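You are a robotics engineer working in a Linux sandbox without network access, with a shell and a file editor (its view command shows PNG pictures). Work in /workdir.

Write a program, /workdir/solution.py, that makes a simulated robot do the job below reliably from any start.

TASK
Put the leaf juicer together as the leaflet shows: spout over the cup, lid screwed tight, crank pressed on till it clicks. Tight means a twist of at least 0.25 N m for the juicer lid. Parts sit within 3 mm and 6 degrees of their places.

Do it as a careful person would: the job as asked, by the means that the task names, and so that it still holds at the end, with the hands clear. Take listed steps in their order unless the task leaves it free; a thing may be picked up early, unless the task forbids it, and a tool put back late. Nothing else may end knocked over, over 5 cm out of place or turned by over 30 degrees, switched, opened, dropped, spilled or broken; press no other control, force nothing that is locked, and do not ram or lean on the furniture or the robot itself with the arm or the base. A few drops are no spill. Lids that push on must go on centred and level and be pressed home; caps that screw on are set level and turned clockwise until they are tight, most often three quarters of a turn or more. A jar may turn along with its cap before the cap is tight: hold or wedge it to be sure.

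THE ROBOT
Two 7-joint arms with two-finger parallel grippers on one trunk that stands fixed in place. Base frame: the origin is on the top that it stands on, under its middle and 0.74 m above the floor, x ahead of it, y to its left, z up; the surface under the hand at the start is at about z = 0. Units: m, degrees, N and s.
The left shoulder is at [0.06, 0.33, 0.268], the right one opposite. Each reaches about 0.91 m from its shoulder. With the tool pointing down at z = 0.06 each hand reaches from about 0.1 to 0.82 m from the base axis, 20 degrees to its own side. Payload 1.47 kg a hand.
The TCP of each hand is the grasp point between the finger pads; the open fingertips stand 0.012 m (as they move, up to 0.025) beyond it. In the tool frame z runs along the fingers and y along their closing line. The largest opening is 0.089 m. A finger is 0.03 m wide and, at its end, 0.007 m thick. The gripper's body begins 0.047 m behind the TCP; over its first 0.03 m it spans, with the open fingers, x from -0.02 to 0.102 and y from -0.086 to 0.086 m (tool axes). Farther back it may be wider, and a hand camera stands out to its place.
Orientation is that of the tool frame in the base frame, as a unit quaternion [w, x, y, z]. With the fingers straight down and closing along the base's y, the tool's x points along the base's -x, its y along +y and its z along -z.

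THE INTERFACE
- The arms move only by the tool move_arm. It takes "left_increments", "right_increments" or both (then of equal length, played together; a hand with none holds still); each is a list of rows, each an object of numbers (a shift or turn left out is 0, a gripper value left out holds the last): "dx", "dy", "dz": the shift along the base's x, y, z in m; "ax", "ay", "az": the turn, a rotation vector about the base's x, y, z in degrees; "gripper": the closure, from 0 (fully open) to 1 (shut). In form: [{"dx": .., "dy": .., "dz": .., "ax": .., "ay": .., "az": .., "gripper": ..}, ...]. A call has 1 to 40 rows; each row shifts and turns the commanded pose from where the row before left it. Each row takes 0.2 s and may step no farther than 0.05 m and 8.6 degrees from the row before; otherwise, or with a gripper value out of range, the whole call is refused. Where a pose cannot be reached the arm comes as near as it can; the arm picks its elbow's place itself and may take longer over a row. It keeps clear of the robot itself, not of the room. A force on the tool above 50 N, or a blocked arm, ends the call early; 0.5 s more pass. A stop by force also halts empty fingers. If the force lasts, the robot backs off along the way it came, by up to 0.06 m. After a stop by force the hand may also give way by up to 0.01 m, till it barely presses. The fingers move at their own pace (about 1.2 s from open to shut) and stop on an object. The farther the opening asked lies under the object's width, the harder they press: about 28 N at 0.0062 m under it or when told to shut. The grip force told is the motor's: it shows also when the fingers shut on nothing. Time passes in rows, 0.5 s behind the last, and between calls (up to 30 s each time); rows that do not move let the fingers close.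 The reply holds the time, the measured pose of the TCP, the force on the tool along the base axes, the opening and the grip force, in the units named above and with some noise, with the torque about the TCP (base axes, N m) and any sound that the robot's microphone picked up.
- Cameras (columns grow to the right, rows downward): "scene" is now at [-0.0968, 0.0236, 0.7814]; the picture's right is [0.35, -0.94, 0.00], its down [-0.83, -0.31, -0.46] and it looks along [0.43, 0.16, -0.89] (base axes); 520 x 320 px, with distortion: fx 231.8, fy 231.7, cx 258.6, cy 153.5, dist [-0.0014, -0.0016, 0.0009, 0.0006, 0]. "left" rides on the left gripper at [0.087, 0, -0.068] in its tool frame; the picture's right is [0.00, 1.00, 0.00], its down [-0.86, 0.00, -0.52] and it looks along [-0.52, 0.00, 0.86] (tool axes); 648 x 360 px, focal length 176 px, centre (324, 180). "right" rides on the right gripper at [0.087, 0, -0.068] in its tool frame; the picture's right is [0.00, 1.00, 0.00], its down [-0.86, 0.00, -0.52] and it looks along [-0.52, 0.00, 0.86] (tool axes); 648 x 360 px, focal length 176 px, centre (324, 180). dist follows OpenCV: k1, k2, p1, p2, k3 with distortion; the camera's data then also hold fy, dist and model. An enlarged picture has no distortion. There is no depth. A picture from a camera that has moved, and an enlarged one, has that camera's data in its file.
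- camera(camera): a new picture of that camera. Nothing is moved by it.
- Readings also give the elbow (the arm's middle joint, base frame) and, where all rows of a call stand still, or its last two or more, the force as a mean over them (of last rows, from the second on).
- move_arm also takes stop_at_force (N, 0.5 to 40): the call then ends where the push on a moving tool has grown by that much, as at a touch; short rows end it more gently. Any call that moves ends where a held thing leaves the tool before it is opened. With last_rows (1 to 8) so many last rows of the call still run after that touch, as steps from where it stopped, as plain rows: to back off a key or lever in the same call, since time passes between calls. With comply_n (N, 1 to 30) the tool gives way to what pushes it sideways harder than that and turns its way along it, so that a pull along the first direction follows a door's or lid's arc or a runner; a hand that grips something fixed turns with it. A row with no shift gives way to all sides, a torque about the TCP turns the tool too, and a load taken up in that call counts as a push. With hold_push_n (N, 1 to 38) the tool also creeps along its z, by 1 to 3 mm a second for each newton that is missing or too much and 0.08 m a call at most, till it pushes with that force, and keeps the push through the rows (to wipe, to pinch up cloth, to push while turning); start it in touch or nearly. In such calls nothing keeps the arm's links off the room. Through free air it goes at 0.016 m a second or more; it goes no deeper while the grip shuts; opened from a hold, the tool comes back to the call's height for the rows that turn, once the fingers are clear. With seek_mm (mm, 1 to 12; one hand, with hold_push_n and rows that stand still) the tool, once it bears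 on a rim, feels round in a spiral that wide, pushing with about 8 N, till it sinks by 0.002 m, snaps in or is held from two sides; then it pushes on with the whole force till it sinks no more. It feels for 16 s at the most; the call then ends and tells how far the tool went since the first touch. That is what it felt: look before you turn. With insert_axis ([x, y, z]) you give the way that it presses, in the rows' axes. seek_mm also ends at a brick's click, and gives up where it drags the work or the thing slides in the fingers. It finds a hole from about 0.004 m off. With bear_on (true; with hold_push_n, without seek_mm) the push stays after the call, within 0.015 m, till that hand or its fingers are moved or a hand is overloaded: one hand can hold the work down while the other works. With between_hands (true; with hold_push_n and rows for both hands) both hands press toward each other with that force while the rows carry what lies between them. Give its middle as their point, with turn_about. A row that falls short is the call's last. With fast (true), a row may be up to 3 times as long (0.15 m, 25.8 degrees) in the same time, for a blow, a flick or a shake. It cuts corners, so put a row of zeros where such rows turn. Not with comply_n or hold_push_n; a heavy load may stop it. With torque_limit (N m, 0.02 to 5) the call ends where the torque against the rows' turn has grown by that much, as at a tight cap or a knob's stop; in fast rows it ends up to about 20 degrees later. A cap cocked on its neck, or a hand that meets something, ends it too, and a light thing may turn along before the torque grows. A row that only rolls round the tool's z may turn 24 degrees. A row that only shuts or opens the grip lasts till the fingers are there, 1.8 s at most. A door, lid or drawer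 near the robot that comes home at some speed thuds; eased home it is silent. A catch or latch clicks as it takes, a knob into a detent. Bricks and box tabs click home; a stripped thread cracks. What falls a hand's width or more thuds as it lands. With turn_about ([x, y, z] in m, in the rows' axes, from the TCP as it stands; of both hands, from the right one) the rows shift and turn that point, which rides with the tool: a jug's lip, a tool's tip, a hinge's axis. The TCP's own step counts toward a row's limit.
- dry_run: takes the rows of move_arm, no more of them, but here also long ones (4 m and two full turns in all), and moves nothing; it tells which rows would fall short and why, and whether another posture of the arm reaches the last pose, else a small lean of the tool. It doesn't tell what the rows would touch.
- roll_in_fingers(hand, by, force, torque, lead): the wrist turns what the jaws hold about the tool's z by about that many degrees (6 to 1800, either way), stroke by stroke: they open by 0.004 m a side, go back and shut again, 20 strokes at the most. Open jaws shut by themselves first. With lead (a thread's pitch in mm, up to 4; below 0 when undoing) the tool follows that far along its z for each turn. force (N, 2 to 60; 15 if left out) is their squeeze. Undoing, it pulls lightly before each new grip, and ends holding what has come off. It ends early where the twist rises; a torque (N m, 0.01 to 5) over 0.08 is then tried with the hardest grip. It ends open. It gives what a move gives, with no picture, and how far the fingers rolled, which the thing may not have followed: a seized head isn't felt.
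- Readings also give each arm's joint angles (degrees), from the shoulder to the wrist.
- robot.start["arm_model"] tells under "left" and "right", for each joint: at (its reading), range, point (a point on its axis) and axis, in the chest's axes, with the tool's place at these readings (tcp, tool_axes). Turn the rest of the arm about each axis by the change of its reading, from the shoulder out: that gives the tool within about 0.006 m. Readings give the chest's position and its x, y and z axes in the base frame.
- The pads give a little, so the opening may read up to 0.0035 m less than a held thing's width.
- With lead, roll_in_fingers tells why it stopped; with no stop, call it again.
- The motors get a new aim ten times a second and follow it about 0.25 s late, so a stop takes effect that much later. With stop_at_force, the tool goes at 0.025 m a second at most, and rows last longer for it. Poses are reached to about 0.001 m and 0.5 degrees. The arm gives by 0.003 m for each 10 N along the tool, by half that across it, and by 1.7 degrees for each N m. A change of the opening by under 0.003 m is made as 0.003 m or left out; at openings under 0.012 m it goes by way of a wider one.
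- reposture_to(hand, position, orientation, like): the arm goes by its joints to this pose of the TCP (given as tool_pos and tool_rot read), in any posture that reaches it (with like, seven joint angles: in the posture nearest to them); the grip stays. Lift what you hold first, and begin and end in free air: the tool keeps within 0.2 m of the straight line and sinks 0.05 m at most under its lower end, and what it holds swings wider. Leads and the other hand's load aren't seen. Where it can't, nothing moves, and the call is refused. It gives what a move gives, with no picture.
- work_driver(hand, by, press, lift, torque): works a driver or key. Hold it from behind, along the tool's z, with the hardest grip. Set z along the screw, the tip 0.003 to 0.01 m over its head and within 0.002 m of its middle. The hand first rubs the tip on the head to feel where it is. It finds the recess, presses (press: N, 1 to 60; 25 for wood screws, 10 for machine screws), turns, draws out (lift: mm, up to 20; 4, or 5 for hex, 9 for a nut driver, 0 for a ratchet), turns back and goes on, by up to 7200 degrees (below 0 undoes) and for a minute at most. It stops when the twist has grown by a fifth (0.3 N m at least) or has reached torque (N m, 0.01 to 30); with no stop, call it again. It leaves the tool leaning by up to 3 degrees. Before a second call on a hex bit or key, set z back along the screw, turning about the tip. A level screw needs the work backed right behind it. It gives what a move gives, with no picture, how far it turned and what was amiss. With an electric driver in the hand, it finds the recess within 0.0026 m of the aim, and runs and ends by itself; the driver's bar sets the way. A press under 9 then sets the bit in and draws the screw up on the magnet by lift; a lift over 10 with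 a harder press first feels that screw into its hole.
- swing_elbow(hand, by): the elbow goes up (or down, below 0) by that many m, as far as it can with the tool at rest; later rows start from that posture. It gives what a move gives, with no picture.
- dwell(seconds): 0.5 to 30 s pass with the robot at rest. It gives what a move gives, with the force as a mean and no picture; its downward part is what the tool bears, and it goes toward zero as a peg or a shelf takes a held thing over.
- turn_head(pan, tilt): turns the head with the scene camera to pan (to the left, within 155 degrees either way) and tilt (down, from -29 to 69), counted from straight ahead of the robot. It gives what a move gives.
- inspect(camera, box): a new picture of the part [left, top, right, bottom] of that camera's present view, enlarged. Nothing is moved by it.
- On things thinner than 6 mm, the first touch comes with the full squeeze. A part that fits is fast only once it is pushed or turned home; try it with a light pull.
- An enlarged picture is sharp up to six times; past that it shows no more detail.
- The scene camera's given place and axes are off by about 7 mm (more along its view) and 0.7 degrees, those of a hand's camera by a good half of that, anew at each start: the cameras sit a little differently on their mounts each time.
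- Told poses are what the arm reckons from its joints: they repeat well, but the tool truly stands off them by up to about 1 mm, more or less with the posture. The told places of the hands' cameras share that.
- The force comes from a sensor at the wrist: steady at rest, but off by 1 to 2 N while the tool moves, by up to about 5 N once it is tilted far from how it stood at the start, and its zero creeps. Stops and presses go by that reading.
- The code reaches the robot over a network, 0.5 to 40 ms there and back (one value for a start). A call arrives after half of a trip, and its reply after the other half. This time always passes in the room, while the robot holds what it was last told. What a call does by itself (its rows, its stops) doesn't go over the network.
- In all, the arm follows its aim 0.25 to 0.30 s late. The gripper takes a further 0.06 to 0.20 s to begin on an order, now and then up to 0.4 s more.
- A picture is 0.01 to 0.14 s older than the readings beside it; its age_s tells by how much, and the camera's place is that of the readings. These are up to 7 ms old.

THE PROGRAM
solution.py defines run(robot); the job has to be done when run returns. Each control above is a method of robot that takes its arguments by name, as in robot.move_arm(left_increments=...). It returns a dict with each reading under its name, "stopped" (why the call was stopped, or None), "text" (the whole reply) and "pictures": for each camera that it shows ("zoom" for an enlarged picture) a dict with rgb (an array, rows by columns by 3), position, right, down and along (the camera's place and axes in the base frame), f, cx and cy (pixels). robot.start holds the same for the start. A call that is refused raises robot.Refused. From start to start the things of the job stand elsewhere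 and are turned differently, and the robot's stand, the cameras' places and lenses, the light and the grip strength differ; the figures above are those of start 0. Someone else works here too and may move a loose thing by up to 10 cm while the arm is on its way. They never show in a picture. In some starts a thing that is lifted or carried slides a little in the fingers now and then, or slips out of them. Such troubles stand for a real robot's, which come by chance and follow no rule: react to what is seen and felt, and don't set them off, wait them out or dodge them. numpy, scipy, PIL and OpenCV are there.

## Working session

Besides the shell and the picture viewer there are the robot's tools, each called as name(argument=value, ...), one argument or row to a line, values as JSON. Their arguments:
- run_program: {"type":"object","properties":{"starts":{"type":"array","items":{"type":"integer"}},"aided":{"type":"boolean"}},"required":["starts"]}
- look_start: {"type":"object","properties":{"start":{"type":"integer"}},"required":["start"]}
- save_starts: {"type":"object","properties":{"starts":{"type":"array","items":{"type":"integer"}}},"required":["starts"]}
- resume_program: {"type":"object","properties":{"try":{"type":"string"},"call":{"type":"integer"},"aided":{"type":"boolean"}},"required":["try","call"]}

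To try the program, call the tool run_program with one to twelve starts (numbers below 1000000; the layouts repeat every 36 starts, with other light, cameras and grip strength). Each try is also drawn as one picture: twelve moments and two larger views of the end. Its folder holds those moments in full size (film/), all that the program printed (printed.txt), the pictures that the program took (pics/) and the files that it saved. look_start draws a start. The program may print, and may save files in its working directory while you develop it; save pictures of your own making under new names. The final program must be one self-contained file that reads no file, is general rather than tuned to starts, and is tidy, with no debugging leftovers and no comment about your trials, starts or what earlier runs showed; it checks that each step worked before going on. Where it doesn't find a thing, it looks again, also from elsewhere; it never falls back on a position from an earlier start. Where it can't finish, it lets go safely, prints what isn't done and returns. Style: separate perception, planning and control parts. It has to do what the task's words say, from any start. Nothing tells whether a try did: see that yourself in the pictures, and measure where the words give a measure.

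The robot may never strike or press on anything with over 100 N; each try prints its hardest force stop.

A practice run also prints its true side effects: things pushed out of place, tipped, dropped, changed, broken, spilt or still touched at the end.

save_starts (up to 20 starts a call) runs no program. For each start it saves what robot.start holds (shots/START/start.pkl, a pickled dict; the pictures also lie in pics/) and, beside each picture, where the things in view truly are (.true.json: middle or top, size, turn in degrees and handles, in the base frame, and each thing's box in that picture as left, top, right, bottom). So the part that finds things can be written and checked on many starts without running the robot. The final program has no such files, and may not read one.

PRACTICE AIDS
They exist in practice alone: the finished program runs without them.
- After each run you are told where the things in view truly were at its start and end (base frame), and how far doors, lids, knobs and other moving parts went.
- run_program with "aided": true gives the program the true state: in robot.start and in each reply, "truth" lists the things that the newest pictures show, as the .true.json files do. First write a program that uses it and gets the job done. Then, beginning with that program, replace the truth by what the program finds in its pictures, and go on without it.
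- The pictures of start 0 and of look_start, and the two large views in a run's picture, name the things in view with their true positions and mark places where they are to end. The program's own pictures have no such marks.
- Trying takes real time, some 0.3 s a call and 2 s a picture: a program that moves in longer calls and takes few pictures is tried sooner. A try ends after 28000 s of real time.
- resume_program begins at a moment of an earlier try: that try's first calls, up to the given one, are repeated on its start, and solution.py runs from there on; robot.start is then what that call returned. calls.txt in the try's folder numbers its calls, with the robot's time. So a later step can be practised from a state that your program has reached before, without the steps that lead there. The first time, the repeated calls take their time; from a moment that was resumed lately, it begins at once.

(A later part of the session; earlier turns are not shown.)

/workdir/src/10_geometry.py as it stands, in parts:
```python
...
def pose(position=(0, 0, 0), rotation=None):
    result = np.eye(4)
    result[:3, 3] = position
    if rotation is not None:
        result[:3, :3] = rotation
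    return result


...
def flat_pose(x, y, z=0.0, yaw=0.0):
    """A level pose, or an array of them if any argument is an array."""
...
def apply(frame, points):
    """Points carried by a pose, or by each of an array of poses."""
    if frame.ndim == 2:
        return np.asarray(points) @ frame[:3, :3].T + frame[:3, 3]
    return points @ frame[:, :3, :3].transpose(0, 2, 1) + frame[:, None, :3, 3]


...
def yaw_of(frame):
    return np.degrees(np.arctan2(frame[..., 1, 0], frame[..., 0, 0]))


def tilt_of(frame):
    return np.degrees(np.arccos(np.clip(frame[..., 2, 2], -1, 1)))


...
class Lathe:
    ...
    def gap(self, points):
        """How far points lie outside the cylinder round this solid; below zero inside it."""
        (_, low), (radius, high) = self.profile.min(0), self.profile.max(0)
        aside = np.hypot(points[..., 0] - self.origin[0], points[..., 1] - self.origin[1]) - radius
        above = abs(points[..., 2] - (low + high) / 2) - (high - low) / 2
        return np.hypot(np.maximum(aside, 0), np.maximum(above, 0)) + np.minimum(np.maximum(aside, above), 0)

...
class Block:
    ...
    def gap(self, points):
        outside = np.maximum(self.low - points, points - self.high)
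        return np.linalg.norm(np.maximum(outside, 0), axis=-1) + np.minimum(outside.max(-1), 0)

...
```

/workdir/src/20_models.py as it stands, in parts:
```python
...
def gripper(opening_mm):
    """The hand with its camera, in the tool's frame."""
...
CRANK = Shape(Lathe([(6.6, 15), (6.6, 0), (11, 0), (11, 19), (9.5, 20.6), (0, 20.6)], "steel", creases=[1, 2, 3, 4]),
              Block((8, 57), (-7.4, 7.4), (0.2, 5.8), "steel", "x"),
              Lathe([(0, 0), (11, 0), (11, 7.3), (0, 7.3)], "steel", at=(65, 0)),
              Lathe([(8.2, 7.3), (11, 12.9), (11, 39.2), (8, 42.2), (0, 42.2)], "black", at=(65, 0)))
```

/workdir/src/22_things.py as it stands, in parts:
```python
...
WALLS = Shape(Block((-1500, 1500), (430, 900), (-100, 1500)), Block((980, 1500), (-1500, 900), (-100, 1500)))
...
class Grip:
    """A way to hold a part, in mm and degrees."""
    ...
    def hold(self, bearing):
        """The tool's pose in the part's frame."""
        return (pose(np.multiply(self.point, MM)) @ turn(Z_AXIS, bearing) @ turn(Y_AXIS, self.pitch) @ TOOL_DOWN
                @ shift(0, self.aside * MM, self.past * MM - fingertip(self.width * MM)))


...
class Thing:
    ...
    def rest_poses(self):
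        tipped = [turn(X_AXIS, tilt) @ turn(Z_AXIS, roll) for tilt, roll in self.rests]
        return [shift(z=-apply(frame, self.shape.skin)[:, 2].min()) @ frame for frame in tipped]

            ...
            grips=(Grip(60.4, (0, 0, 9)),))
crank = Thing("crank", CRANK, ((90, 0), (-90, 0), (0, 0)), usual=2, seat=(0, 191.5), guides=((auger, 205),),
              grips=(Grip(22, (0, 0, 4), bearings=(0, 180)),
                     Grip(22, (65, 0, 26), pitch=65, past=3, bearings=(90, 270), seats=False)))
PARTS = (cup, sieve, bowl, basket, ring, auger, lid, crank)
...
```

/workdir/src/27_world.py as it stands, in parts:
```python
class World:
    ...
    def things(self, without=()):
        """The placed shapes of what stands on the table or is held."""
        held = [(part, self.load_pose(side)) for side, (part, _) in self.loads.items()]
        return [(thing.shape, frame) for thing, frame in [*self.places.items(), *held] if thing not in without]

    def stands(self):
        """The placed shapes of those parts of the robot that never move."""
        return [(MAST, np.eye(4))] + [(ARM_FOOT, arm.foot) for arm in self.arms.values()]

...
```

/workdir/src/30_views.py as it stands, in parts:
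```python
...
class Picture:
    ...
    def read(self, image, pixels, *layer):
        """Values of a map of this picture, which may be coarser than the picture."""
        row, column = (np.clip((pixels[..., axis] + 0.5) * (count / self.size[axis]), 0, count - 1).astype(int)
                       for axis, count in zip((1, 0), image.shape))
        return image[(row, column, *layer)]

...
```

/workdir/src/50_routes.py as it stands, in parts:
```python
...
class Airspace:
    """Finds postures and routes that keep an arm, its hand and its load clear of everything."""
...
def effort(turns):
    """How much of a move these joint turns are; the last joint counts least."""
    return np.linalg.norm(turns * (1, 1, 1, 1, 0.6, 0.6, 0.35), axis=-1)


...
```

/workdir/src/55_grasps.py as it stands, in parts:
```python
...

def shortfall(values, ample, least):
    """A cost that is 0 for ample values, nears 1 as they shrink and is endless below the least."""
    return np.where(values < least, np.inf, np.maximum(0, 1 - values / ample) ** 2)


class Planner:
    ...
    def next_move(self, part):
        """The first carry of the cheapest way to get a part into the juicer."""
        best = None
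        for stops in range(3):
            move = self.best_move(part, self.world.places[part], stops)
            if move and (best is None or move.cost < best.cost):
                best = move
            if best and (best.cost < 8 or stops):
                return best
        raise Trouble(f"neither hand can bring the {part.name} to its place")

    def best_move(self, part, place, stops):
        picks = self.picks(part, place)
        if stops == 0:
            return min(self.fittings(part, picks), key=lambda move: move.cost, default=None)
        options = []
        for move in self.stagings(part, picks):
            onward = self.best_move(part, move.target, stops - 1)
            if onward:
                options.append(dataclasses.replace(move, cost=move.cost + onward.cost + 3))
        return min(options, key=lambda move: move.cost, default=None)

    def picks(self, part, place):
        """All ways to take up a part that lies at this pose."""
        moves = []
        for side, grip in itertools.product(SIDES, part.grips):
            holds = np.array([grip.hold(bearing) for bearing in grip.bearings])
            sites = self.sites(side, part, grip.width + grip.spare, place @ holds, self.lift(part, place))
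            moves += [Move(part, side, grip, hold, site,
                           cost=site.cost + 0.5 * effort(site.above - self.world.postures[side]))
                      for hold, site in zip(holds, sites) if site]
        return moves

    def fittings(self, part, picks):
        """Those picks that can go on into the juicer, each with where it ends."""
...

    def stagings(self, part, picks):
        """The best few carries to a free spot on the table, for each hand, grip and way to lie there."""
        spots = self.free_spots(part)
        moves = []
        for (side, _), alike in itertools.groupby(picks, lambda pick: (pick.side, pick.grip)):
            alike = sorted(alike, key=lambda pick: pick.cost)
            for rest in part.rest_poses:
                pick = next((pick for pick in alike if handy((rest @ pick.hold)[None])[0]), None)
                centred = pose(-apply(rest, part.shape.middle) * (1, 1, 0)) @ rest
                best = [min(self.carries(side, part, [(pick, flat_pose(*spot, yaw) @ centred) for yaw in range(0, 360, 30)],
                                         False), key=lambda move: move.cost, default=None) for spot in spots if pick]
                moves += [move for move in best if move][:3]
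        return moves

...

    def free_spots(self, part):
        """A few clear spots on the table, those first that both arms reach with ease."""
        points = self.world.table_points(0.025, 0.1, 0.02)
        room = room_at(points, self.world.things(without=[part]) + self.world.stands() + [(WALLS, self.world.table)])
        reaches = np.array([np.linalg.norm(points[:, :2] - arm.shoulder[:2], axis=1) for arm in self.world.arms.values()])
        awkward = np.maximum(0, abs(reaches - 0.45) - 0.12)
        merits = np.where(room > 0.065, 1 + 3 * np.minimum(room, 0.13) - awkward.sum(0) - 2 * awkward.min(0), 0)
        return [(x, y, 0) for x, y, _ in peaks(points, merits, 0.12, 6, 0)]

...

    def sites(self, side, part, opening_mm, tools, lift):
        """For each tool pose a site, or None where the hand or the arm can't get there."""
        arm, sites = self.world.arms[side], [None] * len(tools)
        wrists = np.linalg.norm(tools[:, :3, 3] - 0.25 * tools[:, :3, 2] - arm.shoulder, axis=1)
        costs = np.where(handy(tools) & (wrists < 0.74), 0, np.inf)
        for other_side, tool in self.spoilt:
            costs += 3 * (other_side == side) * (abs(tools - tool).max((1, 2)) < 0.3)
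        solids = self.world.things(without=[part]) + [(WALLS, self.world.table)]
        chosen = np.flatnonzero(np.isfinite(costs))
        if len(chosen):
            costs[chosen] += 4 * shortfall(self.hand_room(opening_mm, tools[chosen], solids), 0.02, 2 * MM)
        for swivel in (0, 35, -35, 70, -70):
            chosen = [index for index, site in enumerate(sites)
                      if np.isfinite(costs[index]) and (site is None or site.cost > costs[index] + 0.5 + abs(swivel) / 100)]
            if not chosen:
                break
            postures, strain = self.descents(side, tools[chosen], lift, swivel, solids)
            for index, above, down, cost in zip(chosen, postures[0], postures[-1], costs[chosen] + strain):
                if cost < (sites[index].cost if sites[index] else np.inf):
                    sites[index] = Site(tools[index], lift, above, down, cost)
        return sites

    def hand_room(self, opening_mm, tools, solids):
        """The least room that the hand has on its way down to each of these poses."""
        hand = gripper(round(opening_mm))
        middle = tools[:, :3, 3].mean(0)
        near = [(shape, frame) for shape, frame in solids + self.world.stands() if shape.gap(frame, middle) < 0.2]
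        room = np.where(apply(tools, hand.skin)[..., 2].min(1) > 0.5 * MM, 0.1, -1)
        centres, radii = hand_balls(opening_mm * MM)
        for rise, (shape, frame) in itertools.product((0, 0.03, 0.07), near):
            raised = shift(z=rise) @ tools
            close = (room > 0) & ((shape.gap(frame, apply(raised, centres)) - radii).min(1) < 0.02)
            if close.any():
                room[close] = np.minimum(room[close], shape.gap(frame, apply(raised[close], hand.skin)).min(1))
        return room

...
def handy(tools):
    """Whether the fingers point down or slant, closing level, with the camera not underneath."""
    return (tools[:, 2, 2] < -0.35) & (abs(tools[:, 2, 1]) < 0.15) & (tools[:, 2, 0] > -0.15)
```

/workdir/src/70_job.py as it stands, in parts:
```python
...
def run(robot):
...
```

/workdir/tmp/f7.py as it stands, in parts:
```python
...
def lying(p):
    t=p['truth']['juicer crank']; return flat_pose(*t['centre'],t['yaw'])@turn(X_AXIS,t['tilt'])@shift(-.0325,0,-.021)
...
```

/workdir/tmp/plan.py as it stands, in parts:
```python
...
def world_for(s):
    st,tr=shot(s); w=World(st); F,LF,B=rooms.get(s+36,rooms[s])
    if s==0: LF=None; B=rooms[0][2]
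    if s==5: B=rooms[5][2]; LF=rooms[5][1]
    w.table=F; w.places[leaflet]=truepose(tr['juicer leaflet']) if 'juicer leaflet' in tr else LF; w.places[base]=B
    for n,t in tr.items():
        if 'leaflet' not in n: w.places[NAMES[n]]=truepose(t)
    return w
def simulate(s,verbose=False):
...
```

```bash
cd /workdir && cat src/45_eyes.py src/60_control.py dev/trace.py dev/rec.py
```

```text
# ======================================================================================
# Perception: using the cameras
# ======================================================================================

class Eyes:
    """Takes pictures with the robot at rest, and enters what they show into the world."""

    def __init__(self, link, world, start):
        self.link, self.world = link, world
        self.lenses = {camera: Lens() for camera in ("scene", *SIDES)}
        self.whole = {camera: Picture(start["pictures"][camera], lens) for camera, lens in self.lenses.items()}
        self.head = None

    def frame(self, camera):
        if camera == "scene":
            return self.head
        return self.world.tools[camera] @ CAMERA_MOUNT @ self.lenses[camera].correction

    def view_of(self, camera, shot):
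        if camera == "scene":
            axes = np.column_stack([shot["right"], shot["down"], shot["along"]])
            self.head = pose(shot["position"], Rotation.from_matrix(axes).as_matrix())
        return View(Picture(shot, self.lenses[camera]), self.frame(camera), self.world.robot_shapes())

    def look(self, camera):
        """A camera's whole view, or None as long as it hasn't seen the table to judge colours by."""
        self.link.settle()
        view = self.view_of(camera, self.link("camera", camera=camera)["pictures"][camera])
        if self.world.table is None:
            top = grid(np.arange(0, 0.5, 0.01), np.arange(-0.3, 0.3, 0.01), [0])
        else:
            top = self.world.table_points(0.015, 0.03)
        lens = self.lenses[camera]
        if self.world.table is not None or lens.table_tint is None:
            tint = table_tint(view.behind(self.world.things()), top)
            lens.table_tint = lens.table_tint if tint is None else tint
        return None if lens.table_tint is None else view

    def close_up(self, camera, points, margin=0.0):
        """An enlarged view that holds these points and a margin round them."""
        self.link.settle()
        whole = View(self.whole[camera], self.frame(camera))
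        size = whole.picture.size
        pixels = np.clip(whole.project(np.vstack([points + margin * way for way in (*np.eye(3), *-np.eye(3))])), 0, size)
        half = np.clip((np.ptp(pixels, axis=0) / size).max(), 1 / 6, 1) * size / 2
        centre = np.clip((pixels.min(0) + pixels.max(0)) / 2, half, size - half)
        box = [int(round(edge)) for edge in (*(centre - half), *(centre + half))]
        return self.view_of(camera, self.link("inspect", camera=camera, box=box)["pictures"]["zoom"])

    def see_fingers(self, side):
        """A close view of a hand's own fingers, in the tool's frame, and their outline."""
        outline = finger_outline(self.world.openings[side])
        picture = self.close_up(side, apply(self.world.tools[side], outline.skin), 0.014).picture
        return View(picture, CAMERA_MOUNT), outline

    def calibrate(self, side, sights):
        """Works out from views of its fingers how a hand's camera sits. Tells whether that went well."""
        shifts = grid(*[np.arange(-16, 17, 2) * MM] * 3)
        support = 0
        for view, outline in sights:
            points, tangents, _ = view.edges_of(outline, np.eye(4))
            pixels, normals = view.normals(points[::2] + shifts[:, None], tangents[::2])
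            support = support + (view.picture.edge_support(pixels, normals, 3) * view.picture.shows(pixels)).mean(1)
        slack = Slack(np.eye(4), (5, 5, 5), (0.5, 0.5, 0.5), pivot=CAMERA_MOUNT)
        fit = max((refine(sights, slack, np.r_[shifts[index] @ CAMERA_MOUNT[:3, :3], 0, 0, 0], (8, 5, 3, 2, 1.5, 1.5))
                   for index in np.argsort(-support)[:3]), key=lambda fit: fit.agreement)
        self.lenses[side].correction = inverse(CAMERA_MOUNT) @ inverse(fit.frame) @ CAMERA_MOUNT
        return fit.agreement > 0.6

    def find_leaflet(self, views):
        table = self.world.table
        found = search(views, leaflet, leaflet.rest_poses[0],
                       lambda points: self.world.on_table(points, 0) & (apply(inverse(table), points)[:, 1] > 0),
                       yaws=yaw_of(table) + np.arange(-30, 31, 15))
        merits = [merit for merit, _ in found] + [0, 0]
        if merits[0] > max(0.6, 1.7 * merits[1]):
            slack = Slack(found[0][1], (12, 12, 0.1), (0.01, 0.01, 3))
            self.world.places[leaflet] = measure([(view, LEAFLET) for view in views], slack).frame

    def examine(self, camera, view, things, any_rest=False):
        """Searches a camera's present view for those of these things whose places aren't known."""
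        world = self.world
        for thing in things:
            if thing in world.places:
                continue
            others = world.things()
            rest_of_view = view.behind(others)

            def free(points):
                allowed = world.on_table(points, 0.02)
                allowed[allowed] = room_at(points[allowed], others + world.stands()) > 0.005
                return allowed

            found = [pair for rest in thing.rest_poses[:None if any_rest else thing.usual]
                     for pair in search([rest_of_view], thing, rest, free) if pair[0] > 0.15]
            tried = []
            for _, frame in sorted(found, key=lambda pair: -pair[0]):
                middle = apply(frame, thing.shape.middle)
                if len(tried) < 2 and all(np.linalg.norm(middle - other) > 0.03 for other in tried):
                    tried.append(middle)
                    if self.confirm(camera, thing, middle, any_rest):
                        break

    def confirm(self, camera, thing, middle, any_rest=False):
        """Looks closely at where a thing seems to have its middle, and enters its place if it is there."""
        shape = thing.shape
        view = self.close_up(camera, middle[None], min(1.8 * shape.radius, shape.radius + 0.04))
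        view = view.behind(self.world.things(without=[thing]))
        found = [pair for rest in thing.rest_poses[:None if any_rest else thing.usual] for pair in search(
            [view], thing, rest, lambda points: np.linalg.norm(points[:, :2] - middle[:2], axis=1) < 0.03)]
        best, least = None, 0.4
        for _, frame in sorted(found, key=lambda pair: -pair[0])[:3]:
            fit = measure([(view, shape)], Slack(frame, (2, 2, 7 if camera == "scene" else 0.7), (0.3, 0.3, 4)), 2)
            merit = likeness(view, shape, fit.frame[None], 1)[0]
            if fit.in_view > 0.5 and merit > 0.2 and fit.agreement > 0.3 and (fit.agreement + merit) / 2 > least:
                best, least = laid_like(fit.frame, frame), (fit.agreement + merit) / 2
        if best is not None:
            self.world.places[thing] = best
        return best is not None

    def recheck(self, side, part):
        """Makes sure from above of where a part and its neighbours lie, and seeks those that have moved."""
        world, view = self.world, self.look(side)
        middle = apply(world.places[part], part.shape.middle)
        if view is None:
            raise Trouble(f"the {side} camera doesn't see the table")
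        for other in PARTS:
            frame = world.places.get(other)
            if other is part or other in world.fitted or frame is None or distance(frame, world.places[part]) > 0.25:
                continue
            rest_of_view = view.behind(world.things(without=[other]))
            if rest_of_view.sees(view.project(apply(frame, other.shape.skin))).mean() > 0.7:
                fit = measure([(rest_of_view, other.shape)], Slack(frame, (6, 6, 0.5), (0.1, 0.1, 3)))
                if likeness(rest_of_view, other.shape, fit.frame[None], 1)[0] > 0.15:
                    world.places[other] = laid_like(fit.frame, frame)
                else:
                    del world.places[other]
        upset = not any(abs(tilt_of(world.places[part]) - tilt_of(rest)) < 20 for rest in part.rest_poses[:part.usual])
        if not self.confirm(side, part, middle, upset):
            del world.places[part]
        self.examine(side, view, SEARCH_ORDER)

    def locate(self, view, thing, shifts, turns):
        """Measures a standing thing near its known place."""
        slack = Slack(self.world.places[thing], shifts, turns)
        return measure([(view.behind(self.world.things(without=[thing])), thing.shape)], slack)

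    def locate_load(self, side, view):
        """Measures how a part sits in the fingers. Tells whether it was seen there."""
        world = self.world
        part = world.loads[side][0]
        slack = Slack(world.load_pose(side), (2, 0.7, 2), (1, 3, 2), pivot=world.tools[side] @ shift(z=0.012))
        fit = measure([(view.behind(world.things(without=[part])), part.shape)], slack)
        if fit.agreement > 0.3:
            world.loads[side] = (part, inverse(world.tools[side]) @ fit.frame)
        return fit.agreement > 0.3


def laid_like(measured, resting):
    """A measured pose, given the height and tilt of a pose that rests on the table."""
    twist = yaw_of(measured @ inverse(resting))
    return flat_pose(*measured[:2, 3], resting[2, 3], twist) @ pose(rotation=resting[:3, :3])


# ======================================================================================
# Control: moving the arms and the fingers
# ======================================================================================

class Dropped(Trouble):
    """A part has left the fingers."""


class Link:
    """The robot's controls. Each reply keeps the world up to date."""

    def __init__(self, robot, world):
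        self.robot, self.world = robot, world
        self.settled = True

    def __call__(self, control, **arguments):
        try:
            reply = getattr(self.robot, control)(**arguments)
        except self.robot.Refused as refusal:
            raise Trouble(f"{control} was refused: {refusal}") from refusal
        if "left_tool_pos" in reply:
            self.world.read(reply)
            self.settled = control == "dwell"
        return reply

    def settle(self):
        if not self.settled:
            self("dwell", seconds=0.5)


class Motion:
    def __init__(self, link, world, airspace):
        self.link, self.world, self.airspace = link, world, airspace
        self.asked = dict.fromkeys(SIDES, WIDEST)

    def fingers(self, side, opening):
        self.asked[side] = opening = float(np.clip(opening, 0, WIDEST))
        self.link("move_arm", **{f"{side}_increments": [{"gripper": 1 - opening / WIDEST}]})

    def check_load(self, side):
        if side in self.world.loads and self.world.openings[side] < self.asked[side] + 2.5 * MM:
            part, _ = self.world.loads.pop(side)
            raise Dropped(f"the {part.name} slipped out of the fingers")

    def rows(self, side, rows, **options):
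        """Plays rows of twists. Tells whether something stopped them, and gives the last reply's text."""
        names = ("dx", "dy", "dz", "ax", "ay", "az")
        rows = [dict(zip(names, map(float, np.r_[row[:3], np.degrees(row[3:])]))) for row in rows]
        for first in range(0, len(rows), 40):
            reply = self.link("move_arm", **{f"{side}_increments": rows[first:first + 40]}, **options)
            self.check_load(side)
            if reply["stopped"]:
                break
        return bool(reply["stopped"]), reply["text"]

    def glide(self, side, target, step=0.03, **options):
        """Takes the tool straight toward a pose. Tells whether something stopped it."""
        return self.rows(side, rows_between(self.world.tools[side], target, step), **options)[0]

    def reach(self, side, target, step=0.03):
        """Takes the tool straight to a pose through free air."""
        if self.glide(side, target, step) or distance(self.world.tools[side], target) > 5 * MM:
            raise Trouble(f"the {side} hand didn't get where it should")

    def lower(self, side, target, gentle=0.006, force=4):
        """Takes the tool to a pose below, slowly over the last stretch. Tells whether it touched something."""
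        start = self.world.tools[side]
        if start[2, 3] - target[2, 3] > gentle + MM:
            near = shift(z=gentle) @ target
            rows = rows_between(start, near, 0.005) + rows_between(near, target, 0.0015)
        else:
            rows = rows_between(start, target, 0.0015)
        return self.rows(side, rows, stop_at_force=force)[0]

    def rise(self, side, height):
        """Takes the tool straight up to this height, easing off first."""
        start = self.world.tools[side]
        way = height - start[2, 3]
        if way > MM:
            eased = shift(z=min(way, 0.016)) @ start
            self.rows(side, rows_between(start, eased, 0.008) + rows_between(eased, shift(z=way) @ start, 0.025))

    def press(self, side, force, rows=10, **options):
        """Pushes along the fingers with this force for a while. Gives the reply's text."""
        return self.rows(side, np.zeros((rows, 6)), hold_push_n=force, **options)[1]

    def make_way(self, side, postures):
        """Takes the other arm out of this one's way from where it is through these postures."""
        stops = [self.world.postures[side], *postures]
        way = np.vstack([np.linspace(a, b, int(effort(b - a) / 0.3) + 2) for a, b in zip(stops, stops[1:])])
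        for refuge in self.airspace.refuges(other(side), way):
            route = self.airspace.route(other(side), refuge)
            if route is not None:
                return self.follow(other(side), route)

    def travel(self, side, goal, onward=()):
        """Takes an arm through the air to a posture, from which it is to go through the onward ones."""
        self.make_way(side, [goal, *onward])
        route = self.airspace.route(side, goal)
        if route is None:
            raise Trouble(f"the {side} arm has no free way")
        self.follow(side, route)

    def follow(self, side, route):
        arm = self.world.arms[side]
        for posture in route:
            tool = arm.tools(posture[None])[0]
            try:
                stopped = self.link("reposture_to", hand=side, position=tool[:3, 3].tolist(),
                                    orientation=np.roll(Rotation.from_matrix(tool[:3, :3]).as_quat(), 1).tolist(),
                                    like=np.degrees(posture).tolist())["stopped"]
            except Trouble:
                path = arm.tools(joint_line(self.world.postures[side], posture))
                stopped, _ = self.rows(side, [row for a, b in zip(path, path[1:]) for row in rows_between(a, b, 0.04)])
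            self.check_load(side)
            if stopped or distance(self.world.tools[side], tool) > 0.02:
                raise Trouble(f"the {side} arm was stopped on its way")


def rows_between(start, end, step):
    """Equal twists, along and about the base's axes, that lead from one pose to another."""
    twist = np.r_[end[:3, 3] - start[:3, 3], twist_of(end @ inverse(start))[3:]]
    count = int(max(np.linalg.norm(twist[:3]) / step, np.degrees(np.linalg.norm(twist[3:])) / 7)) + 1
    return [twist / count] * count


# ---- development tracing ----
import time as _t
np.set_printoptions(precision=1, suppress=True, linewidth=200)
_J = {}
def _n(): return _J.get('n', 0)
def _p(*a): print(f'[{_n()}]', *a)
def _wrap(cls, name, show):
    f = getattr(cls, name)
    def g(self, *a, **k):
        t = _t.process_time(); r = f(self, *a, **k); show(self, a, k, r, _t.process_time() - t); return r
    setattr(cls, name, g)
def _fr(F): return f'{F[:3,3]*1000} yaw {yaw_of(F):.0f} tilt {tilt_of(F):.1f}'
def _count(self, a, k, r, t):
    _J['n'] = _n() + 1
    if a[0] in ('roll_in_fingers',) or 'hold_push_n' in k or (r.get('stopped') and 'as was asked' not in r['stopped']) or 'heard' in r['text']:
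        _p('   reply', a[0], {x: y for x, y in k.items() if 'incr' not in x and x not in ('like', 'orientation', 'position')}, [l[:330] for l in r['text'].split('\n') if not l.startswith(('left_', 'right_', 'chest', 'head', 'clock', 'stops so far'))])
_wrap(Link, '__call__', _count)
_wrap(Eyes, 'calibrate', lambda s, a, k, r, t: _p('calib', a[0], r, twist_of(s.lenses[a[0]].correction) * 1000))
_wrap(Eyes, 'find_leaflet', lambda s, a, k, r, t: _p('leaflet', _fr(s.world.places[leaflet]) if leaflet in s.world.places else None, 'table', _fr(s.world.table)))
_m0 = measure; _last = []
def measure(sights, slack, tries=3):
    f = _m0(sights, slack, tries); _last.append((f, slack, sights)); del _last[:-6]; return f
def _conf(s, a, k, r, t):
    fs = [(f, sg) for f, sl, sg in _last if sg[0][1] is a[1].shape]; _last.clear()
    _p('confirm', a[0], a[1].name, r, _fr(s.world.places[a[1]]) if r else a[2] * 1000, ' '.join(f'({f.agreement:.2f} {likeness(sg[0][0], sg[0][1], f.frame[None], 1)[0]:.2f} v{f.in_view:.1f})' for f, sg in fs[-3:]))
_wrap(Eyes, 'confirm', _conf)
def _dev():
    f, sl, _ = _last[-1]; d = twist_of(inverse(sl.pivot) @ f.frame @ inverse(sl.expected) @ sl.pivot)
    return f'agr {f.agreement:.2f} v{f.in_view:.1f} d {d[:3]*1000} {np.degrees(d[3:])}'
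_wrap(Eyes, 'locate', lambda s, a, k, r, t: _p('  locate', a[1].name, _dev(), _fr(r.frame)))
_wrap(Eyes, 'locate_load', lambda s, a, k, r, t: _p('  load', s.world.loads[a[0]][0].name, _dev(), _fr(s.world.load_pose(a[0]))))
_wrap(Planner, 'next_move', lambda s, a, k, r, t: _p('plan', a[0].name, r.side, 'pitch', r.grip.pitch, 'seat' if r.seats else 'stage ' + _fr(r.target), f'cost {r.cost:.1f} ({r.pick.cost:.1f} {r.drop.cost:.1f}) {t:.1f}s'))
def _fol(s, a, k, r, t):
    e = np.degrees(s.world.postures[a[0]] - a[1][-1]); _p('  go', a[0], len(a[1]), np.degrees(a[1][-1]).round(), 'off %.0f' % abs(e).max())
_wrap(Motion, 'follow', _fol)
def _low(s, a, k, r, t):
    if r: _p('  touched', '%.1f above target' % (1000 * (s.world.tools[a[0]][2, 3] - a[1][2, 3])), _fr(s.world.load_pose(a[0])) if a[0] in s.world.loads else '')
_wrap(Motion, 'lower', _low)


# ---- development recorder ----
import pickle as _pickle, time as _time
_job_run = run
class _Rec:
    def __init__(s, robot):
        s._r = robot; s.start = robot.start; s.Refused = robot.Refused
        s._f = open('rec.pkl', 'wb'); s._put('start', {}, robot.start)
    def _put(s, name, kw, r):
        if isinstance(r, dict):
            r = dict(r)
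            r['pictures'] = {c: {**p, 'rgb': cv2.imencode('.png', np.asarray(p['rgb']))[1].tobytes()} for c, p in (r.get('pictures') or {}).items()}
        _pickle.dump((name, kw, r), s._f); s._f.flush()
    def __getattr__(s, name):
        def call(**kw):
            try: r = getattr(s._r, name)(**kw)
            except s.Refused as e:
                s._put(name, kw, str(e)); print('   [refused]', name, str(e)[:300]); raise
            s._put(name, kw, r); return r
        return call
def run(robot):
    t0 = _time.process_time()
    _job_run(_Rec(robot))
    print('cpu', round(_time.process_time() - t0, 1))
```

```bash
cd /workdir && cat src/70_job.py
```

```text
# ======================================================================================
# The job
# ======================================================================================

STANDOFF = 0.005       # gap at which a part is lined up over what it goes into
LID_TORQUE = 0.4       # N m
LID_TIGHT_Z = 0.136
CRANK_HOME_Z = 0.19


class Job:
    def __init__(self, robot):
        self.world = World(robot.start)
        self.link = Link(robot, self.world)
        self.eyes = Eyes(self.link, self.world, robot.start)
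        self.airspace = Airspace(self.world)
        self.planner = Planner(self.world, self.airspace)
        self.motion = Motion(self.link, self.world, self.airspace)
        self.gauged = set()     # the hands that have had a close look at the base

    # ---- getting to know the place ----

    def calibrate(self):
        for side in SIDES:
            sights = []
            for opening in (WIDEST, 0.027, 0.06):
                self.motion.fingers(side, opening)
                sights.append(self.eyes.see_fingers(side))
                if len(sights) > 1 and self.eyes.calibrate(side, sights):
                    break
            else:
                raise Trouble(f"the {side} camera doesn't make out its fingers")
            self.motion.fingers(side, WIDEST)

    def look_round(self):
        """Finds the table, the leaflet, the base and as many of the parts as can be seen."""
        world, eyes = self.world, self.eyes
        views = []
        for pan in (0, -115, 115):
            self.link("turn_head", pan=pan, tilt=62)
            views.append(eyes.look("scene"))
        if None in views:
            raise Trouble("the table wasn't found")
        world.table = find_table(views)
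        self.link("turn_head", pan=float(np.clip(np.degrees(np.arctan2(*(world.table[1::-1, 3] + (0, 0.15)))), -60, 60)),
                  tilt=62)
        present = {camera: view for camera in ("scene", *SIDES) if (view := eyes.look(camera))}
        views += present.values()
        eyes.find_leaflet(views)
        if leaflet not in world.places:
            back = apply(world.table, grid(np.arange(-0.5, 0.51, 0.05), [0.15, 0.2, 0.25], [0.1]))
            for side, view in self.tour(back, np.ones(len(back)), lambda: leaflet in world.places):
                views.append(view)
                eyes.find_leaflet(views)
            present = {camera: view for camera in ("scene", *SIDES) if (view := eyes.look(camera))}
        if leaflet not in world.places:
            raise Trouble("the leaflet wasn't found")
        for camera, view in present.items():
            eyes.examine(camera, view, (base, *SEARCH_ORDER))
        self.seek([base, *PARTS], seen=present.values(), rounds=5)
        self.seek([base])
        if base not in world.places:
            raise Trouble("the base wasn't found")

    def seek(self, things, seen=(), around=None, any_rest=False, rounds=8):
        """Looks over the table from more and more places until these things are found."""
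        world = self.world
        points = world.table_points(0.04, 0.04, 0.025)
        points = points[room_at(points, world.things() + world.stands()) > 0.015]
        interest = np.ones(len(points))
        if around is not None:
            interest += 20 * (np.linalg.norm(points[:, :2] - around[:2], axis=1) < 0.15)
        for view in seen:
            interest *= np.where(self.covered_by(view, points), 0.2, 1)
        for side, view in self.tour(points, interest, lambda: all(thing in world.places for thing in things), rounds):
            self.eyes.examine(side, view, (base, *SEARCH_ORDER), any_rest)

    def tour(self, points, interest, enough, rounds=8):
        """Views of the hands' cameras, each from where most is to be seen that is still of interest."""
        lookouts = None
        for _ in range(rounds):
            if enough():
                return
            lookouts = lookouts or self.airspace.lookouts(points)
            merits = [sight @ interest / (8 + effort(posture - self.world.postures[side]))
                      for side, posture, sight in lookouts]
            side, posture, sight = lookouts.pop(int(np.argmax(merits)))
            try:
                self.motion.fingers(side, WIDEST)
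                self.motion.travel(side, posture)
            except Trouble:
                interest *= np.where(sight, 0.8, 1)
                continue
            view = self.eyes.look(side)
            if view:
                interest *= np.where(self.covered_by(view, points), 0.15, np.where(sight, 0.6, 1))
                yield side, view

    def covered_by(self, view, points):
        rest_of_view = view.behind(self.world.things())
        corners = points + 0.02 * np.r_[np.eye(3), -np.eye(3)][:, None]
        return rest_of_view.sees(view.project(corners)).all(0) & (view.pixel_size(points) < 4.5 * MM)

    # ---- taking a part up and setting it down ----

    def approach(self, part):
        """Brings a hand over a part, going after it if it has been moved. Gives the move to make."""
        world, looked = self.world, None
        for _ in range(6):
            if part not in world.places:
                raise Trouble(f"the {part.name} isn't where it was")
            move = self.planner.next_move(part)
            side, above = move.side, shift(z=move.pick.lift) @ move.pick.tool
            if looked == side and distance(world.tools[side], above) < 0.03 and angle_between(world.tools[side], above) < 20:
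                self.motion.make_way(side, [move.pick.down, move.drop.above, move.drop.down])
                return move
            self.motion.fingers(side, WIDEST)
            self.motion.travel(side, move.pick.above, [move.pick.down, move.drop.above, move.drop.down])
            self.eyes.recheck(side, part)
            looked = side
        raise Trouble(f"no hand came to rest over the {part.name}")

    def pick(self, move):
        world, motion, part, side, grip = self.world, self.motion, move.part, move.side, move.grip
        motion.fingers(side, (grip.width + grip.spare) * MM)
        tool = move.pick.tool
        lowest = apply(tool, gripper(round(grip.width + grip.spare)).skin)[:, 2].min()
        clear = apply(world.places[part], part.shape.skin)[:, 2].max() + 0.012 - lowest
        motion.reach(side, shift(z=move.pick.lift) @ tool)
        motion.reach(side, shift(z=max(clear, LOW_THINGS + 0.01 - lowest)) @ tool)
        if motion.lower(side, shift(z=clear) @ tool, gentle=0):
            raise Trouble(f"the hand met something over the {part.name}")
        view = self.eyes.close_up(side, apply(world.places[part], part.shape.skin), 0.012)
        fit = self.eyes.locate(view, part, (2, 2, 0.7), (0.3, 0.3, 2))
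        if fit.agreement < 0.3:
            raise Trouble(f"the {part.name} isn't under the hand")
        world.places[part] = laid_like(fit.frame, world.places[part])
        tool = world.places[part] @ move.hold
        motion.reach(side, shift(z=clear) @ tool)
        motion.lower(side, tool)
        if distance(world.tools[side], tool) > 3 * MM:
            raise Trouble(f"the fingers didn't get round the {part.name}")
        motion.fingers(side, (grip.width - 10) * MM)
        if not -4.5 < world.openings[side] / MM - grip.width < 3:
            raise Trouble(f"the fingers didn't close on the {part.name}")
        grasp = inverse(world.tools[side]) @ world.places.pop(part)
        world.loads[side] = (part, shift(y=inverse(move.hold)[1, 3] - grasp[1, 3]) @ grasp)
        motion.rise(side, tool[2, 3] + move.pick.lift)
        self.see_load(side)

    def see_load(self, side, *more_points):
        """Measures the part in the fingers, in a view that holds some more points too. Gives the view."""
        part = self.world.loads[side][0]
        points = np.vstack([apply(self.world.load_pose(side), part.shape.skin), *more_points])
        view = self.eyes.close_up(side, points, 0.008)
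        self.motion.check_load(side)
        if not self.eyes.locate_load(side, view):
            raise Trouble(f"the {part.name} doesn't sit in the fingers as it should")
        return view

    def tool_for(self, side, place):
        """The tool pose that brings the part in the fingers to this pose."""
        return place @ inverse(self.world.loads[side][1])

    def release(self, move):
        side = move.side
        self.world.places[move.part] = self.world.load_pose(side)
        del self.world.loads[side]
        self.motion.fingers(side, (move.grip.width + min(move.grip.spare, 12)) * MM)

    def withdraw(self, move):
        self.motion.rise(move.side, move.drop.tool[2, 3] + move.drop.lift)

    def set_down(self, move):
        side = move.side
        self.see_load(side)
        tool = self.tool_for(side, move.target)
        self.motion.reach(side, shift(z=LOW_THINGS + 0.01) @ tool)
        self.motion.lower(side, shift(z=-3 * MM) @ tool, gentle=0.008)
        if self.world.tools[side][2, 3] - tool[2, 3] > 5 * MM:
            raise Trouble(f"something is in the way of the {move.part.name}")
        self.release(move)
        self.world.places[move.part] = move.target
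        self.withdraw(move)

    # ---- fitting a part ----

    def gauge_base(self, side):
        """Measures the base with this hand's camera, once; what is already on it goes along."""
        world = self.world
        if side not in self.gauged:
            before = world.places[base]
            view = self.eyes.close_up(side, apply(before, BASE.skin), 0.025)
            fit = self.eyes.locate(view, base, (2, 2, 0.7) if self.gauged else (8, 8, 0.7), (0.2, 0.2, 2))
            if fit.agreement < 0.3:
                raise Trouble("the base isn't seen where it should be")
            change = laid_like(fit.frame, before) @ inverse(before)
            for thing in (base, *world.fitted):
                world.places[thing] = change @ world.places[thing]
            self.gauged.add(side)

    def over(self, side, part, guide, z):
        """The tool pose that holds a part level at this height, in line with a guide."""
        world = self.world
        centre = world.places[guide] @ inverse(guide.seat_pose) @ part.seat_pose
        yaw = yaw_of(world.places[base] if part.keyed else world.load_pose(side))
        return self.tool_for(side, flat_pose(*centre[:2, 3], z, yaw))

    def line_up(self, side, part, guide, z):
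        """Brings a part in line with a guide, measuring both in the same picture."""
        world = self.world
        self.motion.lower(side, self.over(side, part, guide, z), gentle=0)
        for _ in range(3):
            rim = apply(world.places[guide], guide.shape.skin)
            view = self.see_load(side, rim[np.linalg.norm(rim - world.load_pose(side)[:3, 3], axis=1) < 0.06])
            fit = self.eyes.locate(view, guide, (1.2, 1.2, 0.5), (0.2, 0.2, 1))
            if fit.agreement < 0.25:
                raise Trouble(f"the {guide.name} isn't seen where it should be")
            world.places[guide] = laid_like(fit.frame, world.places[guide])
            before, target = world.tools[side], self.over(side, part, guide, z)
            self.motion.glide(side, target, 0.002, stop_at_force=6)
            if np.linalg.norm((target - before)[:2, 3]) < 1.2 * MM and angle_between(before, target) < 1.5:
                return

    def slide_in(self, side, part, guide, entry, bottom, last):
        """Lowers a part past the height at which it meets a guide, down to another."""
        enough = entry - max(1.8 * MM, 0.3 * (entry - bottom)) if last else bottom + MM
        for attempt in range(3):
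            self.line_up(side, part, guide, entry + STANDOFF)
            touched = self.motion.lower(side, self.over(side, part, guide, bottom - 4 * MM * last), gentle=0.01 * last)
            if touched and self.world.load_pose(side)[2, 3] > enough and attempt:
                self.motion.press(side, 8, seek_mm=3)
                self.motion.lower(side, shift(z=bottom - 4 * MM * last - self.world.load_pose(side)[2, 3])
                                  @ self.world.tools[side], gentle=0.01)
            if self.world.load_pose(side)[2, 3] <= enough:
                return
            self.motion.rise(side, self.over(side, part, guide, entry + STANDOFF)[2, 3])
        raise Trouble(f"the {part.name} doesn't go onto the {guide.name}")

    def fit_in(self, move):
        world, side, part = self.world, move.side, move.part
        self.gauge_base(side)
        self.see_load(side)
        guide, entry = part.guides[0]
        self.motion.reach(side, self.over(side, part, guide, world.load_pose(side)[2, 3]))
        bottoms = [entry * MM + STANDOFF for _, entry in part.guides[1:]] + [part.seat[1] * MM]
        for (guide, entry), bottom in zip(part.guides, bottoms):
            self.slide_in(side, part, guide, entry * MM, bottom, bottom == bottoms[-1])
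        if part is lid:
            self.screw_on(move)
        elif part is crank:
            self.click_on(move)
        else:
            self.release(move)
        self.withdraw(move)
        self.inspect(side, part)

    def screw_on(self, move):
        world, side = self.world, move.side
        self.motion.press(side, 5)
        self.release(move)
        for _ in range(3):
            reply = self.link("roll_in_fingers", hand=side, by=1080, force=25, torque=LID_TORQUE, lead=4)
            if "torque asked" in reply["text"]:
                break
        else:
            raise Trouble("the lid doesn't get tight")
        world.places[lid] = shift(z=LID_TIGHT_Z - world.places[lid][2, 3]) @ world.places[lid]
        self.motion.fingers(side, (move.grip.width + 14) * MM)

    def click_on(self, move):
        world, motion, side = self.world, self.motion, move.side
        clicked = "snap" in motion.press(side, 26)
        self.release(move)
        for force in (30, 38):
            if clicked:
                break
            hub = world.places[crank]
            tool = hub @ Grip(0, (0, 0, 20.6)).hold(yaw_of(inverse(hub) @ world.tools[side] @ TOOL_DOWN))
            motion.rise(side, tool[2, 3] + 0.008)
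            motion.fingers(side, 0)
            motion.lower(side, shift(z=-4 * MM) @ tool)
            clicked = "snap" in motion.press(side, force, rows=15)
        if not clicked:
            raise Trouble("the crank didn't click")
        world.places[crank] = shift(z=CRANK_HOME_Z - world.places[crank][2, 3]) @ world.places[crank]

    def inspect(self, side, part):
        """Checks in a picture that a part sits in its place."""
        world = self.world
        seat = world.places[base] @ part.seat_pose
        seat[2, 3] = {lid: LID_TIGHT_Z, crank: CRANK_HOME_Z}.get(part, seat[2, 3])
        world.places[part] = flat_pose(*seat[:3, 3], yaw_of(world.places[part]))
        self.motion.fingers(side, WIDEST)
        view = self.eyes.close_up(side, apply(world.places[part], part.shape.skin), 0.02)
        fit = self.eyes.locate(view, part, (1.5, 1.5, 1.5), (2, 2, 2))
        if fit.agreement < 0.25:
            del world.places[part]
            raise Trouble(f"the {part.name} isn't in the juicer")
        if distance(fit.frame, seat) > 3.5 * MM or tilt_of(fit.frame) > 5:
            world.places[part] = fit.frame
            raise Trouble(f"the {part.name} sits askew")
        world.places[part] = laid_like(fit.frame, world.places[part])
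        world.fitted.append(part)

    # ---- the steps, and what to do when one goes wrong ----

    def add(self, part):
        """Gets one part into the juicer, trying again after trouble."""
        world, failures, last_seen, upset = self.world, 0, None, False
        while part not in world.fitted:
            move = None
            try:
                if part not in world.places:
                    self.seek([part], around=last_seen, any_rest=upset)
                if part not in world.places:
                    upset = True
                    raise Trouble(f"the {part.name} wasn't found")
                last_seen = world.places[part][:3, 3]
                move = self.approach(part)
                self.pick(move)
                self.motion.travel(move.side, move.drop.above, [move.drop.down])
                (self.fit_in if move.seats else self.set_down)(move)
            except Trouble as trouble:
                print(f"Trouble: {trouble}.")
                failures += 1
                if move:
                    last_seen, upset = world.tools[move.side][:3, 3], True
                    self.recover(move)
                if failures == 6:
                    raise

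    def recover(self, move):
        """Leaves the hand of a failed move empty and high up."""
        world, side, part = self.world, move.side, move.part
        if side not in world.loads:
            self.motion.fingers(side, min(WIDEST, max(world.openings[side], move.grip.width * MM) + 0.012))
        near = min((move.pick, move.drop), key=lambda site: distance(site.tool, world.tools[side]))
        self.motion.rise(side, near.tool[2, 3] + near.lift)
        if side in world.loads:
            back = dataclasses.replace(move, drop=move.pick, target=move.pick.tool @ inverse(move.hold))
            self.motion.travel(side, back.drop.above, [back.drop.down])
            self.set_down(back)

    def stand_clear(self):
        """Takes both hands away from the juicer."""
        world = self.world
        for side in SIDES:
            if base in world.places and distance(world.tools[side], world.places[base] @ shift(z=0.2)) < 0.2:
                self.motion.rise(side, 0.36)


def run(robot):
    job = Job(robot)
    try:
        job.calibrate()
        job.look_round()
        for part in PARTS:
            job.add(part)
        print("The juicer is put together.")
    except Trouble as trouble:
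        left_over = ", ".join(part.name for part in PARTS if part not in job.world.fitted)
        print(f"Giving up: {trouble}. Not fitted: {left_over}.")
    job.stand_clear()
```

```bash
cd /workdir && git add -A src dev tmp/plan.py >/dev/null 2>&1; git commit -qm "first draft" ; cat > tmp/d1.py <<'E'
import sys; sys.argv=['x','()']
exec(open('/workdir/tmp/plan.py').read().split("if __name__")[0])
for s in (27,0,1,2,3,4):
    w=world_for(s); A=Airspace(w); P=Planner(w,A)
    F=w.places[crank]; print(s,F[:3,3]*1000,yaw_of(F),tilt_of(F),apply(F,CRANK.skin)[:,2].min()*1000)
    g=crank.grips[1]; holds=np.array([g.hold(b) for b in g.bearings]); T=F@holds
    print('  handy',handy(T),'minz',apply(T,gripper(38).skin)[...,2].min(1)*1000, P.hand_room(38,T,w.things(without=[crank])))
    t=time.time(); pk=P.picks(crank,F); print('  picks',[(m.side,round(m.cost,1)) for m in pk],time.time()-t)
    t=time.time(); st=P.stagings(crank,pk); print('  stag',[(m.side,round(m.cost,1),tilt_of(m.target)) for m in st],time.time()-t)
print(np.degrees(w.arms['left'].limits), len(A.perches['left']), len(w.arms['left'].ball_radii))
E
timeout 500 python3 tmp/d1.py
```

```text
27 [ 419.86 -582.43   11.  ] -179.0 89.99999999999999 -5.204170427930421e-15
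  handy [False False] minz [   2.33 -160.87] [ 0.1 -1. ]
  picks [] 0.0004508495330810547
  stag [] 0.003976345062255859
0 [532.04 201.22  11.  ] -4.0 89.99999999999999 -5.204170427930421e-15
  handy [False False] minz [   2.33 -160.87] [ 0.1 -1. ]
  picks [] 0.0003960132598876953
  stag [] 0.004973173141479492
1 [ 399.74 -642.67   11.  ] 121.0 89.99999999999999 -5.204170427930421e-15
  handy [False False] minz [   2.33 -160.87] [ 0.1 -1. ]
  picks [] 0.00044083595275878906
  stag [] 0.003950595855712891
2 [ 565.13 -588.83   11.  ] 105.00000000000001 89.99999999999999 -5.204170427930421e-15
  handy [False False] minz [   2.33 -160.87] [ 0.1 -1. ]
  picks [] 0.0003829002380371094
  stag [] 0.004011631011962891
3 [ 227.47 -666.58   11.  ] -117.0 89.99999999999999 -5.204170427930421e-15
  handy [False False] minz [   2.33 -160.87] [ 0.1 -1. ]
  picks [] 0.0004296302795410156
  stag [] 0.004103422164916992
4 [ 407.03 -375.47   11.  ] 44.0 89.99999999999999 -5.204170427930421e-15
  handy [False False] minz [   2.33 -160.87] [ 0.1 -1. ]
  picks [] 0.0004177093505859375
  stag [] 0.00441431999206543
[[-175. -116. -175.   -3. -175.  -95. -175.]
 [ 175.  118.  175.  181.  175.  178.  175.]] 270 37bash: git: command not found
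```

```bash
cd /workdir && mkdir -p backup && cp -r src backup/src_draft1 && python3 - <<'E'
import re
p='src/55_grasps.py'; s=open(p).read()
a=s.index('    def best_move('); b=s.index('    def picks(')
s=s[:a]+'''    def best_move(self, part, place, stops):
        """The first carry of the cheapest way with so many stops on the table; at the last the part stands upright."""
        picks = self.picks(part, place)
        if stops == 0:
            return cheapest(self.fittings(part, picks))
        options = []
        for move in self.stagings(part, picks, part.rest_poses[:1] if stops == 1 else part.rest_poses[1:]):
            onward = self.best_move(part, move.target, stops - 1)
            if onward:
                options.append(dataclasses.replace(move, cost=move.cost + onward.cost + 3))
                if onward.cost < EASY or len(options) == 3:
                    break
        return cheapest(options)

'''+s[b:]
s=s.replace('''        best = None
        for stops in range(3):
            move = self.best_move(part, self.world.places[part], stops)
            if move and (best is None or move.cost < best.cost):
                best = move
            if best and (best.cost < 8 or stops):
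                return best
''','''        best = None
        for stops in range(3):
            best = cheapest([best, self.best_move(part, self.world.places[part], stops)])
            if best and (best.cost < EASY or stops):
                return best
''')
a=s.index('    def stagings('); b=s.index('    def free_spots(')
s=s[:a]+'''    def stagings(self, part, picks, rests):
        """The cheapest few carries to a free spot on the table, no two to the same spot and way of lying."""
        targets = [(spot, yaw) for spot in self.free_spots(part) for yaw in range(0, 360, 30)]
        moves = []
        for rest in rests:
            centred = pose(-apply(rest, part.shape.middle) * (1, 1, 0)) @ rest
            found = []
            for (side, _), alike in itertools.groupby(picks, lambda pick: (pick.side, pick.grip)):
                pick = cheapest([pick for pick in alike if handy((rest @ pick.hold)[None])[0]])
                if pick and targets:
                    found += self.carries(side, part, [(pick, flat_pose(*spot, yaw) @ centred) for spot, yaw in targets], False)
            by_spot = collections.defaultdict(list)
            for move in found:
                by_spot[tuple(np.round(apply(move.target, part.shape.middle), 3))].append(move)
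            moves += map(cheapest, by_spot.values())
        return sorted(moves, key=lambda move: move.cost)[:6]

    def carries(self, side, part, pairs, seats):
        """Moves for pairs of a pick and a target, as far as the arm can set the part down there."""
        tools = np.array([target @ pick.hold for pick, target in pairs])
        grip = pairs[0][0].grip
        in_line = [thing for thing in self.world.fitted if seats and thing.seat[0] == part.seat[0]]
        lift = max(self.lift(part, target) for _, target in pairs)
        sites = self.sites(side, grip.width + min(grip.spare, 12), tools, lift, [part, *in_line])
        return [dataclasses.replace(pick, drop=site, target=target, seats=seats,
                                    cost=pick.cost + site.cost + 0.3 * effort(site.above - pick.pick.above))
                for (pick, target), site in zip(pairs, sites) if site]

'''+s[b:]
s=s.replace("sites = self.sites(side, part, grip.width + grip.spare, place @ holds, self.lift(part, place))","sites = self.sites(side, grip.width + grip.spare, place @ holds, self.lift(part, place), [part])")
s=s.replace("def sites(self, side, part, opening_mm, tools, lift):","def sites(self, side, opening_mm, tools, lift, ignored):")
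s=s.replace("self.world.things(without=[part]) + [(WALLS, self.world.table)]\n        chosen","self.world.things(without=ignored) + [(WALLS, self.world.table)]\n        chosen")
s=s.replace("(tools[:, 2, 0] > -0.15)","(tools[:, 2, 0] > -0.5)")
s=s.replace('''def shortfall(''','''EASY = 7     # a cost up to which no better way is sought


def cheapest(moves):
    return min(filter(None, moves), key=lambda move: move.cost, default=None)


def shortfall(''')
s=s.replace('''        middle = tools[:, :3, 3].mean(0)
        near = [(shape, frame) for shape, frame in solids + self.world.stands() if shape.gap(frame, middle) < 0.2]
''','''        near = [(shape, frame) for shape, frame in solids + self.world.stands()
                if shape.gap(frame, tools[:, :3, 3]).min() < 0.2]
''')
open(p,'w').write(s)
p='src/22_things.py'; s=open(p).read()
s=s.replace('''usual=2, seat=(0, 191.5), guides=((auger, 205),),
              grips=(Grip(22, (0, 0, 4), bearings=(0, 180)),
                     Grip(22, (65, 0, 26), pitch=65, past=3, bearings=(90, 270), seats=False)))''','''usual=2, keyed=True, seat=(0, 191.5),
              guides=((auger, 205),),
              grips=(Grip(22, (0, 0, 4), bearings=(0, 180)),
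                     *[Grip(22, (65, 0, 26), pitch=pitch, past=3, bearings=(90, 270), seats=False)
                       for pitch in (65, 90, -90)]))''')
open(p,'w').write(s)
E
cat > tmp/prof.py <<'E'
import sys; arg=sys.argv[1]; sys.argv=['x','()']
exec(open('/workdir/tmp/plan.py').read().split("if __name__")[0])
import cProfile,pstats
cProfile.run(f'[simulate(s) for s in {arg}]','tmp/prof.out')
pstats.Stats('tmp/prof.out').sort_stats('cumtime').print_stats(28)
E
timeout 550 python3 tmp/prof.py "(27,1)" | cut -c1-220 | grep -v '^$'
```

```text
27 19s cup:rrlll 0.9/0.0 | sie:lrrr 0.4/3.7 | bow:rrrll 0.0/0.0 | basket FAIL the right arm has no free way | seal ring FAIL the right arm has no free way | auger FAIL the right arm has no free way | lid FAIL the right a
1 155s cup*:lrrr 0.7/0.0 | cup FAIL the left arm has no free way | sie*:lrr 0.0/0.0 | sieve FAIL the left arm has no free way | bow:ll 0.0/0.0 | basket FAIL the left arm has no free way | sea:rrr 0.0/0.2 | aug:llrrrrll 0
Fri Dec 25 06:10:54 2026    tmp/prof.out
         39117669 function calls (39114488 primitive calls) in 174.121 seconds
   Ordered by: cumulative time
   List reduced from 371 to 28 due to restriction <28>
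   ncalls  tottime  percall  cumtime  percall filename:lineno(function)
        1    0.000    0.000  174.123  174.123 {built-in method builtins.exec}
        1    0.000    0.000  174.123  174.123 <string>:1(<module>)
        2    0.001    0.001  174.123   87.062 <string>:11(simulate)
       26    0.009    0.000  155.569    5.983 /workdir/src/60_control.py:98(travel)
       88    0.728    0.008  153.994    1.750 /workdir/src/50_routes.py:66(route)
    32503    0.999    0.000  146.534    0.005 /workdir/src/50_routes.py:73(passable)
       26    0.036    0.001  134.243    5.163 /workdir/src/60_control.py:89(make_way)
    32705    0.724    0.000  132.125    0.004 /workdir/src/50_routes.py:51(flight_rooms)
    36401    3.681    0.000  123.320    0.003 /workdir/src/50_routes.py:42(rooms)
   273151    1.118    0.000  112.796    0.000 /workdir/src/10_geometry.py:262(gap)
  3087061   66.972    0.000   66.972    0.000 {method 'reduce' of 'numpy.ufunc' objects}
   482073   12.020    0.000   59.874    0.000 /workdir/src/10_geometry.py:202(gap)
    36419    0.123    0.000   35.411    0.001 /workdir/src/27_world.py:52(room_at)
   793621    0.362    0.000   32.233    0.000 {method 'max' of 'numpy.ndarray' objects}
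    76573   17.130    0.000   27.838    0.000 /workdir/src/10_geometry.py:223(gap)
    69132    1.307    0.000   23.874    0.000 /workdir/src/50_routes.py:27(balls)
       18    0.001    0.000   18.430    1.024 /workdir/src/55_grasps.py:50(next_move)
   122/24    0.004    0.000   18.429    0.768 /workdir/src/55_grasps.py:59(best_move)
      962    0.097    0.000   17.844    0.019 /workdir/src/55_grasps.py:138(sites)
     1232    0.140    0.000   15.537    0.013 /workdir/src/55_grasps.py:174(descents)
   175000   11.549    0.000   14.856    0.000 /workdir/src/25_arm.py:24(links)
   272926   12.094    0.000   13.522    0.000 /workdir/src/10_geometry.py:166(gap)
      122    0.019    0.000   12.731    0.104 /workdir/src/55_grasps.py:73(picks)
    69132    5.350    0.000   12.298    0.000 /workdir/src/25_arm.py:38(balls)
     3788    2.527    0.001   10.693    0.003 /workdir/src/25_arm.py:42(solve)
   664569    0.339    0.000    9.914    0.000 {method 'min' of 'numpy.ndarray' objects}
```

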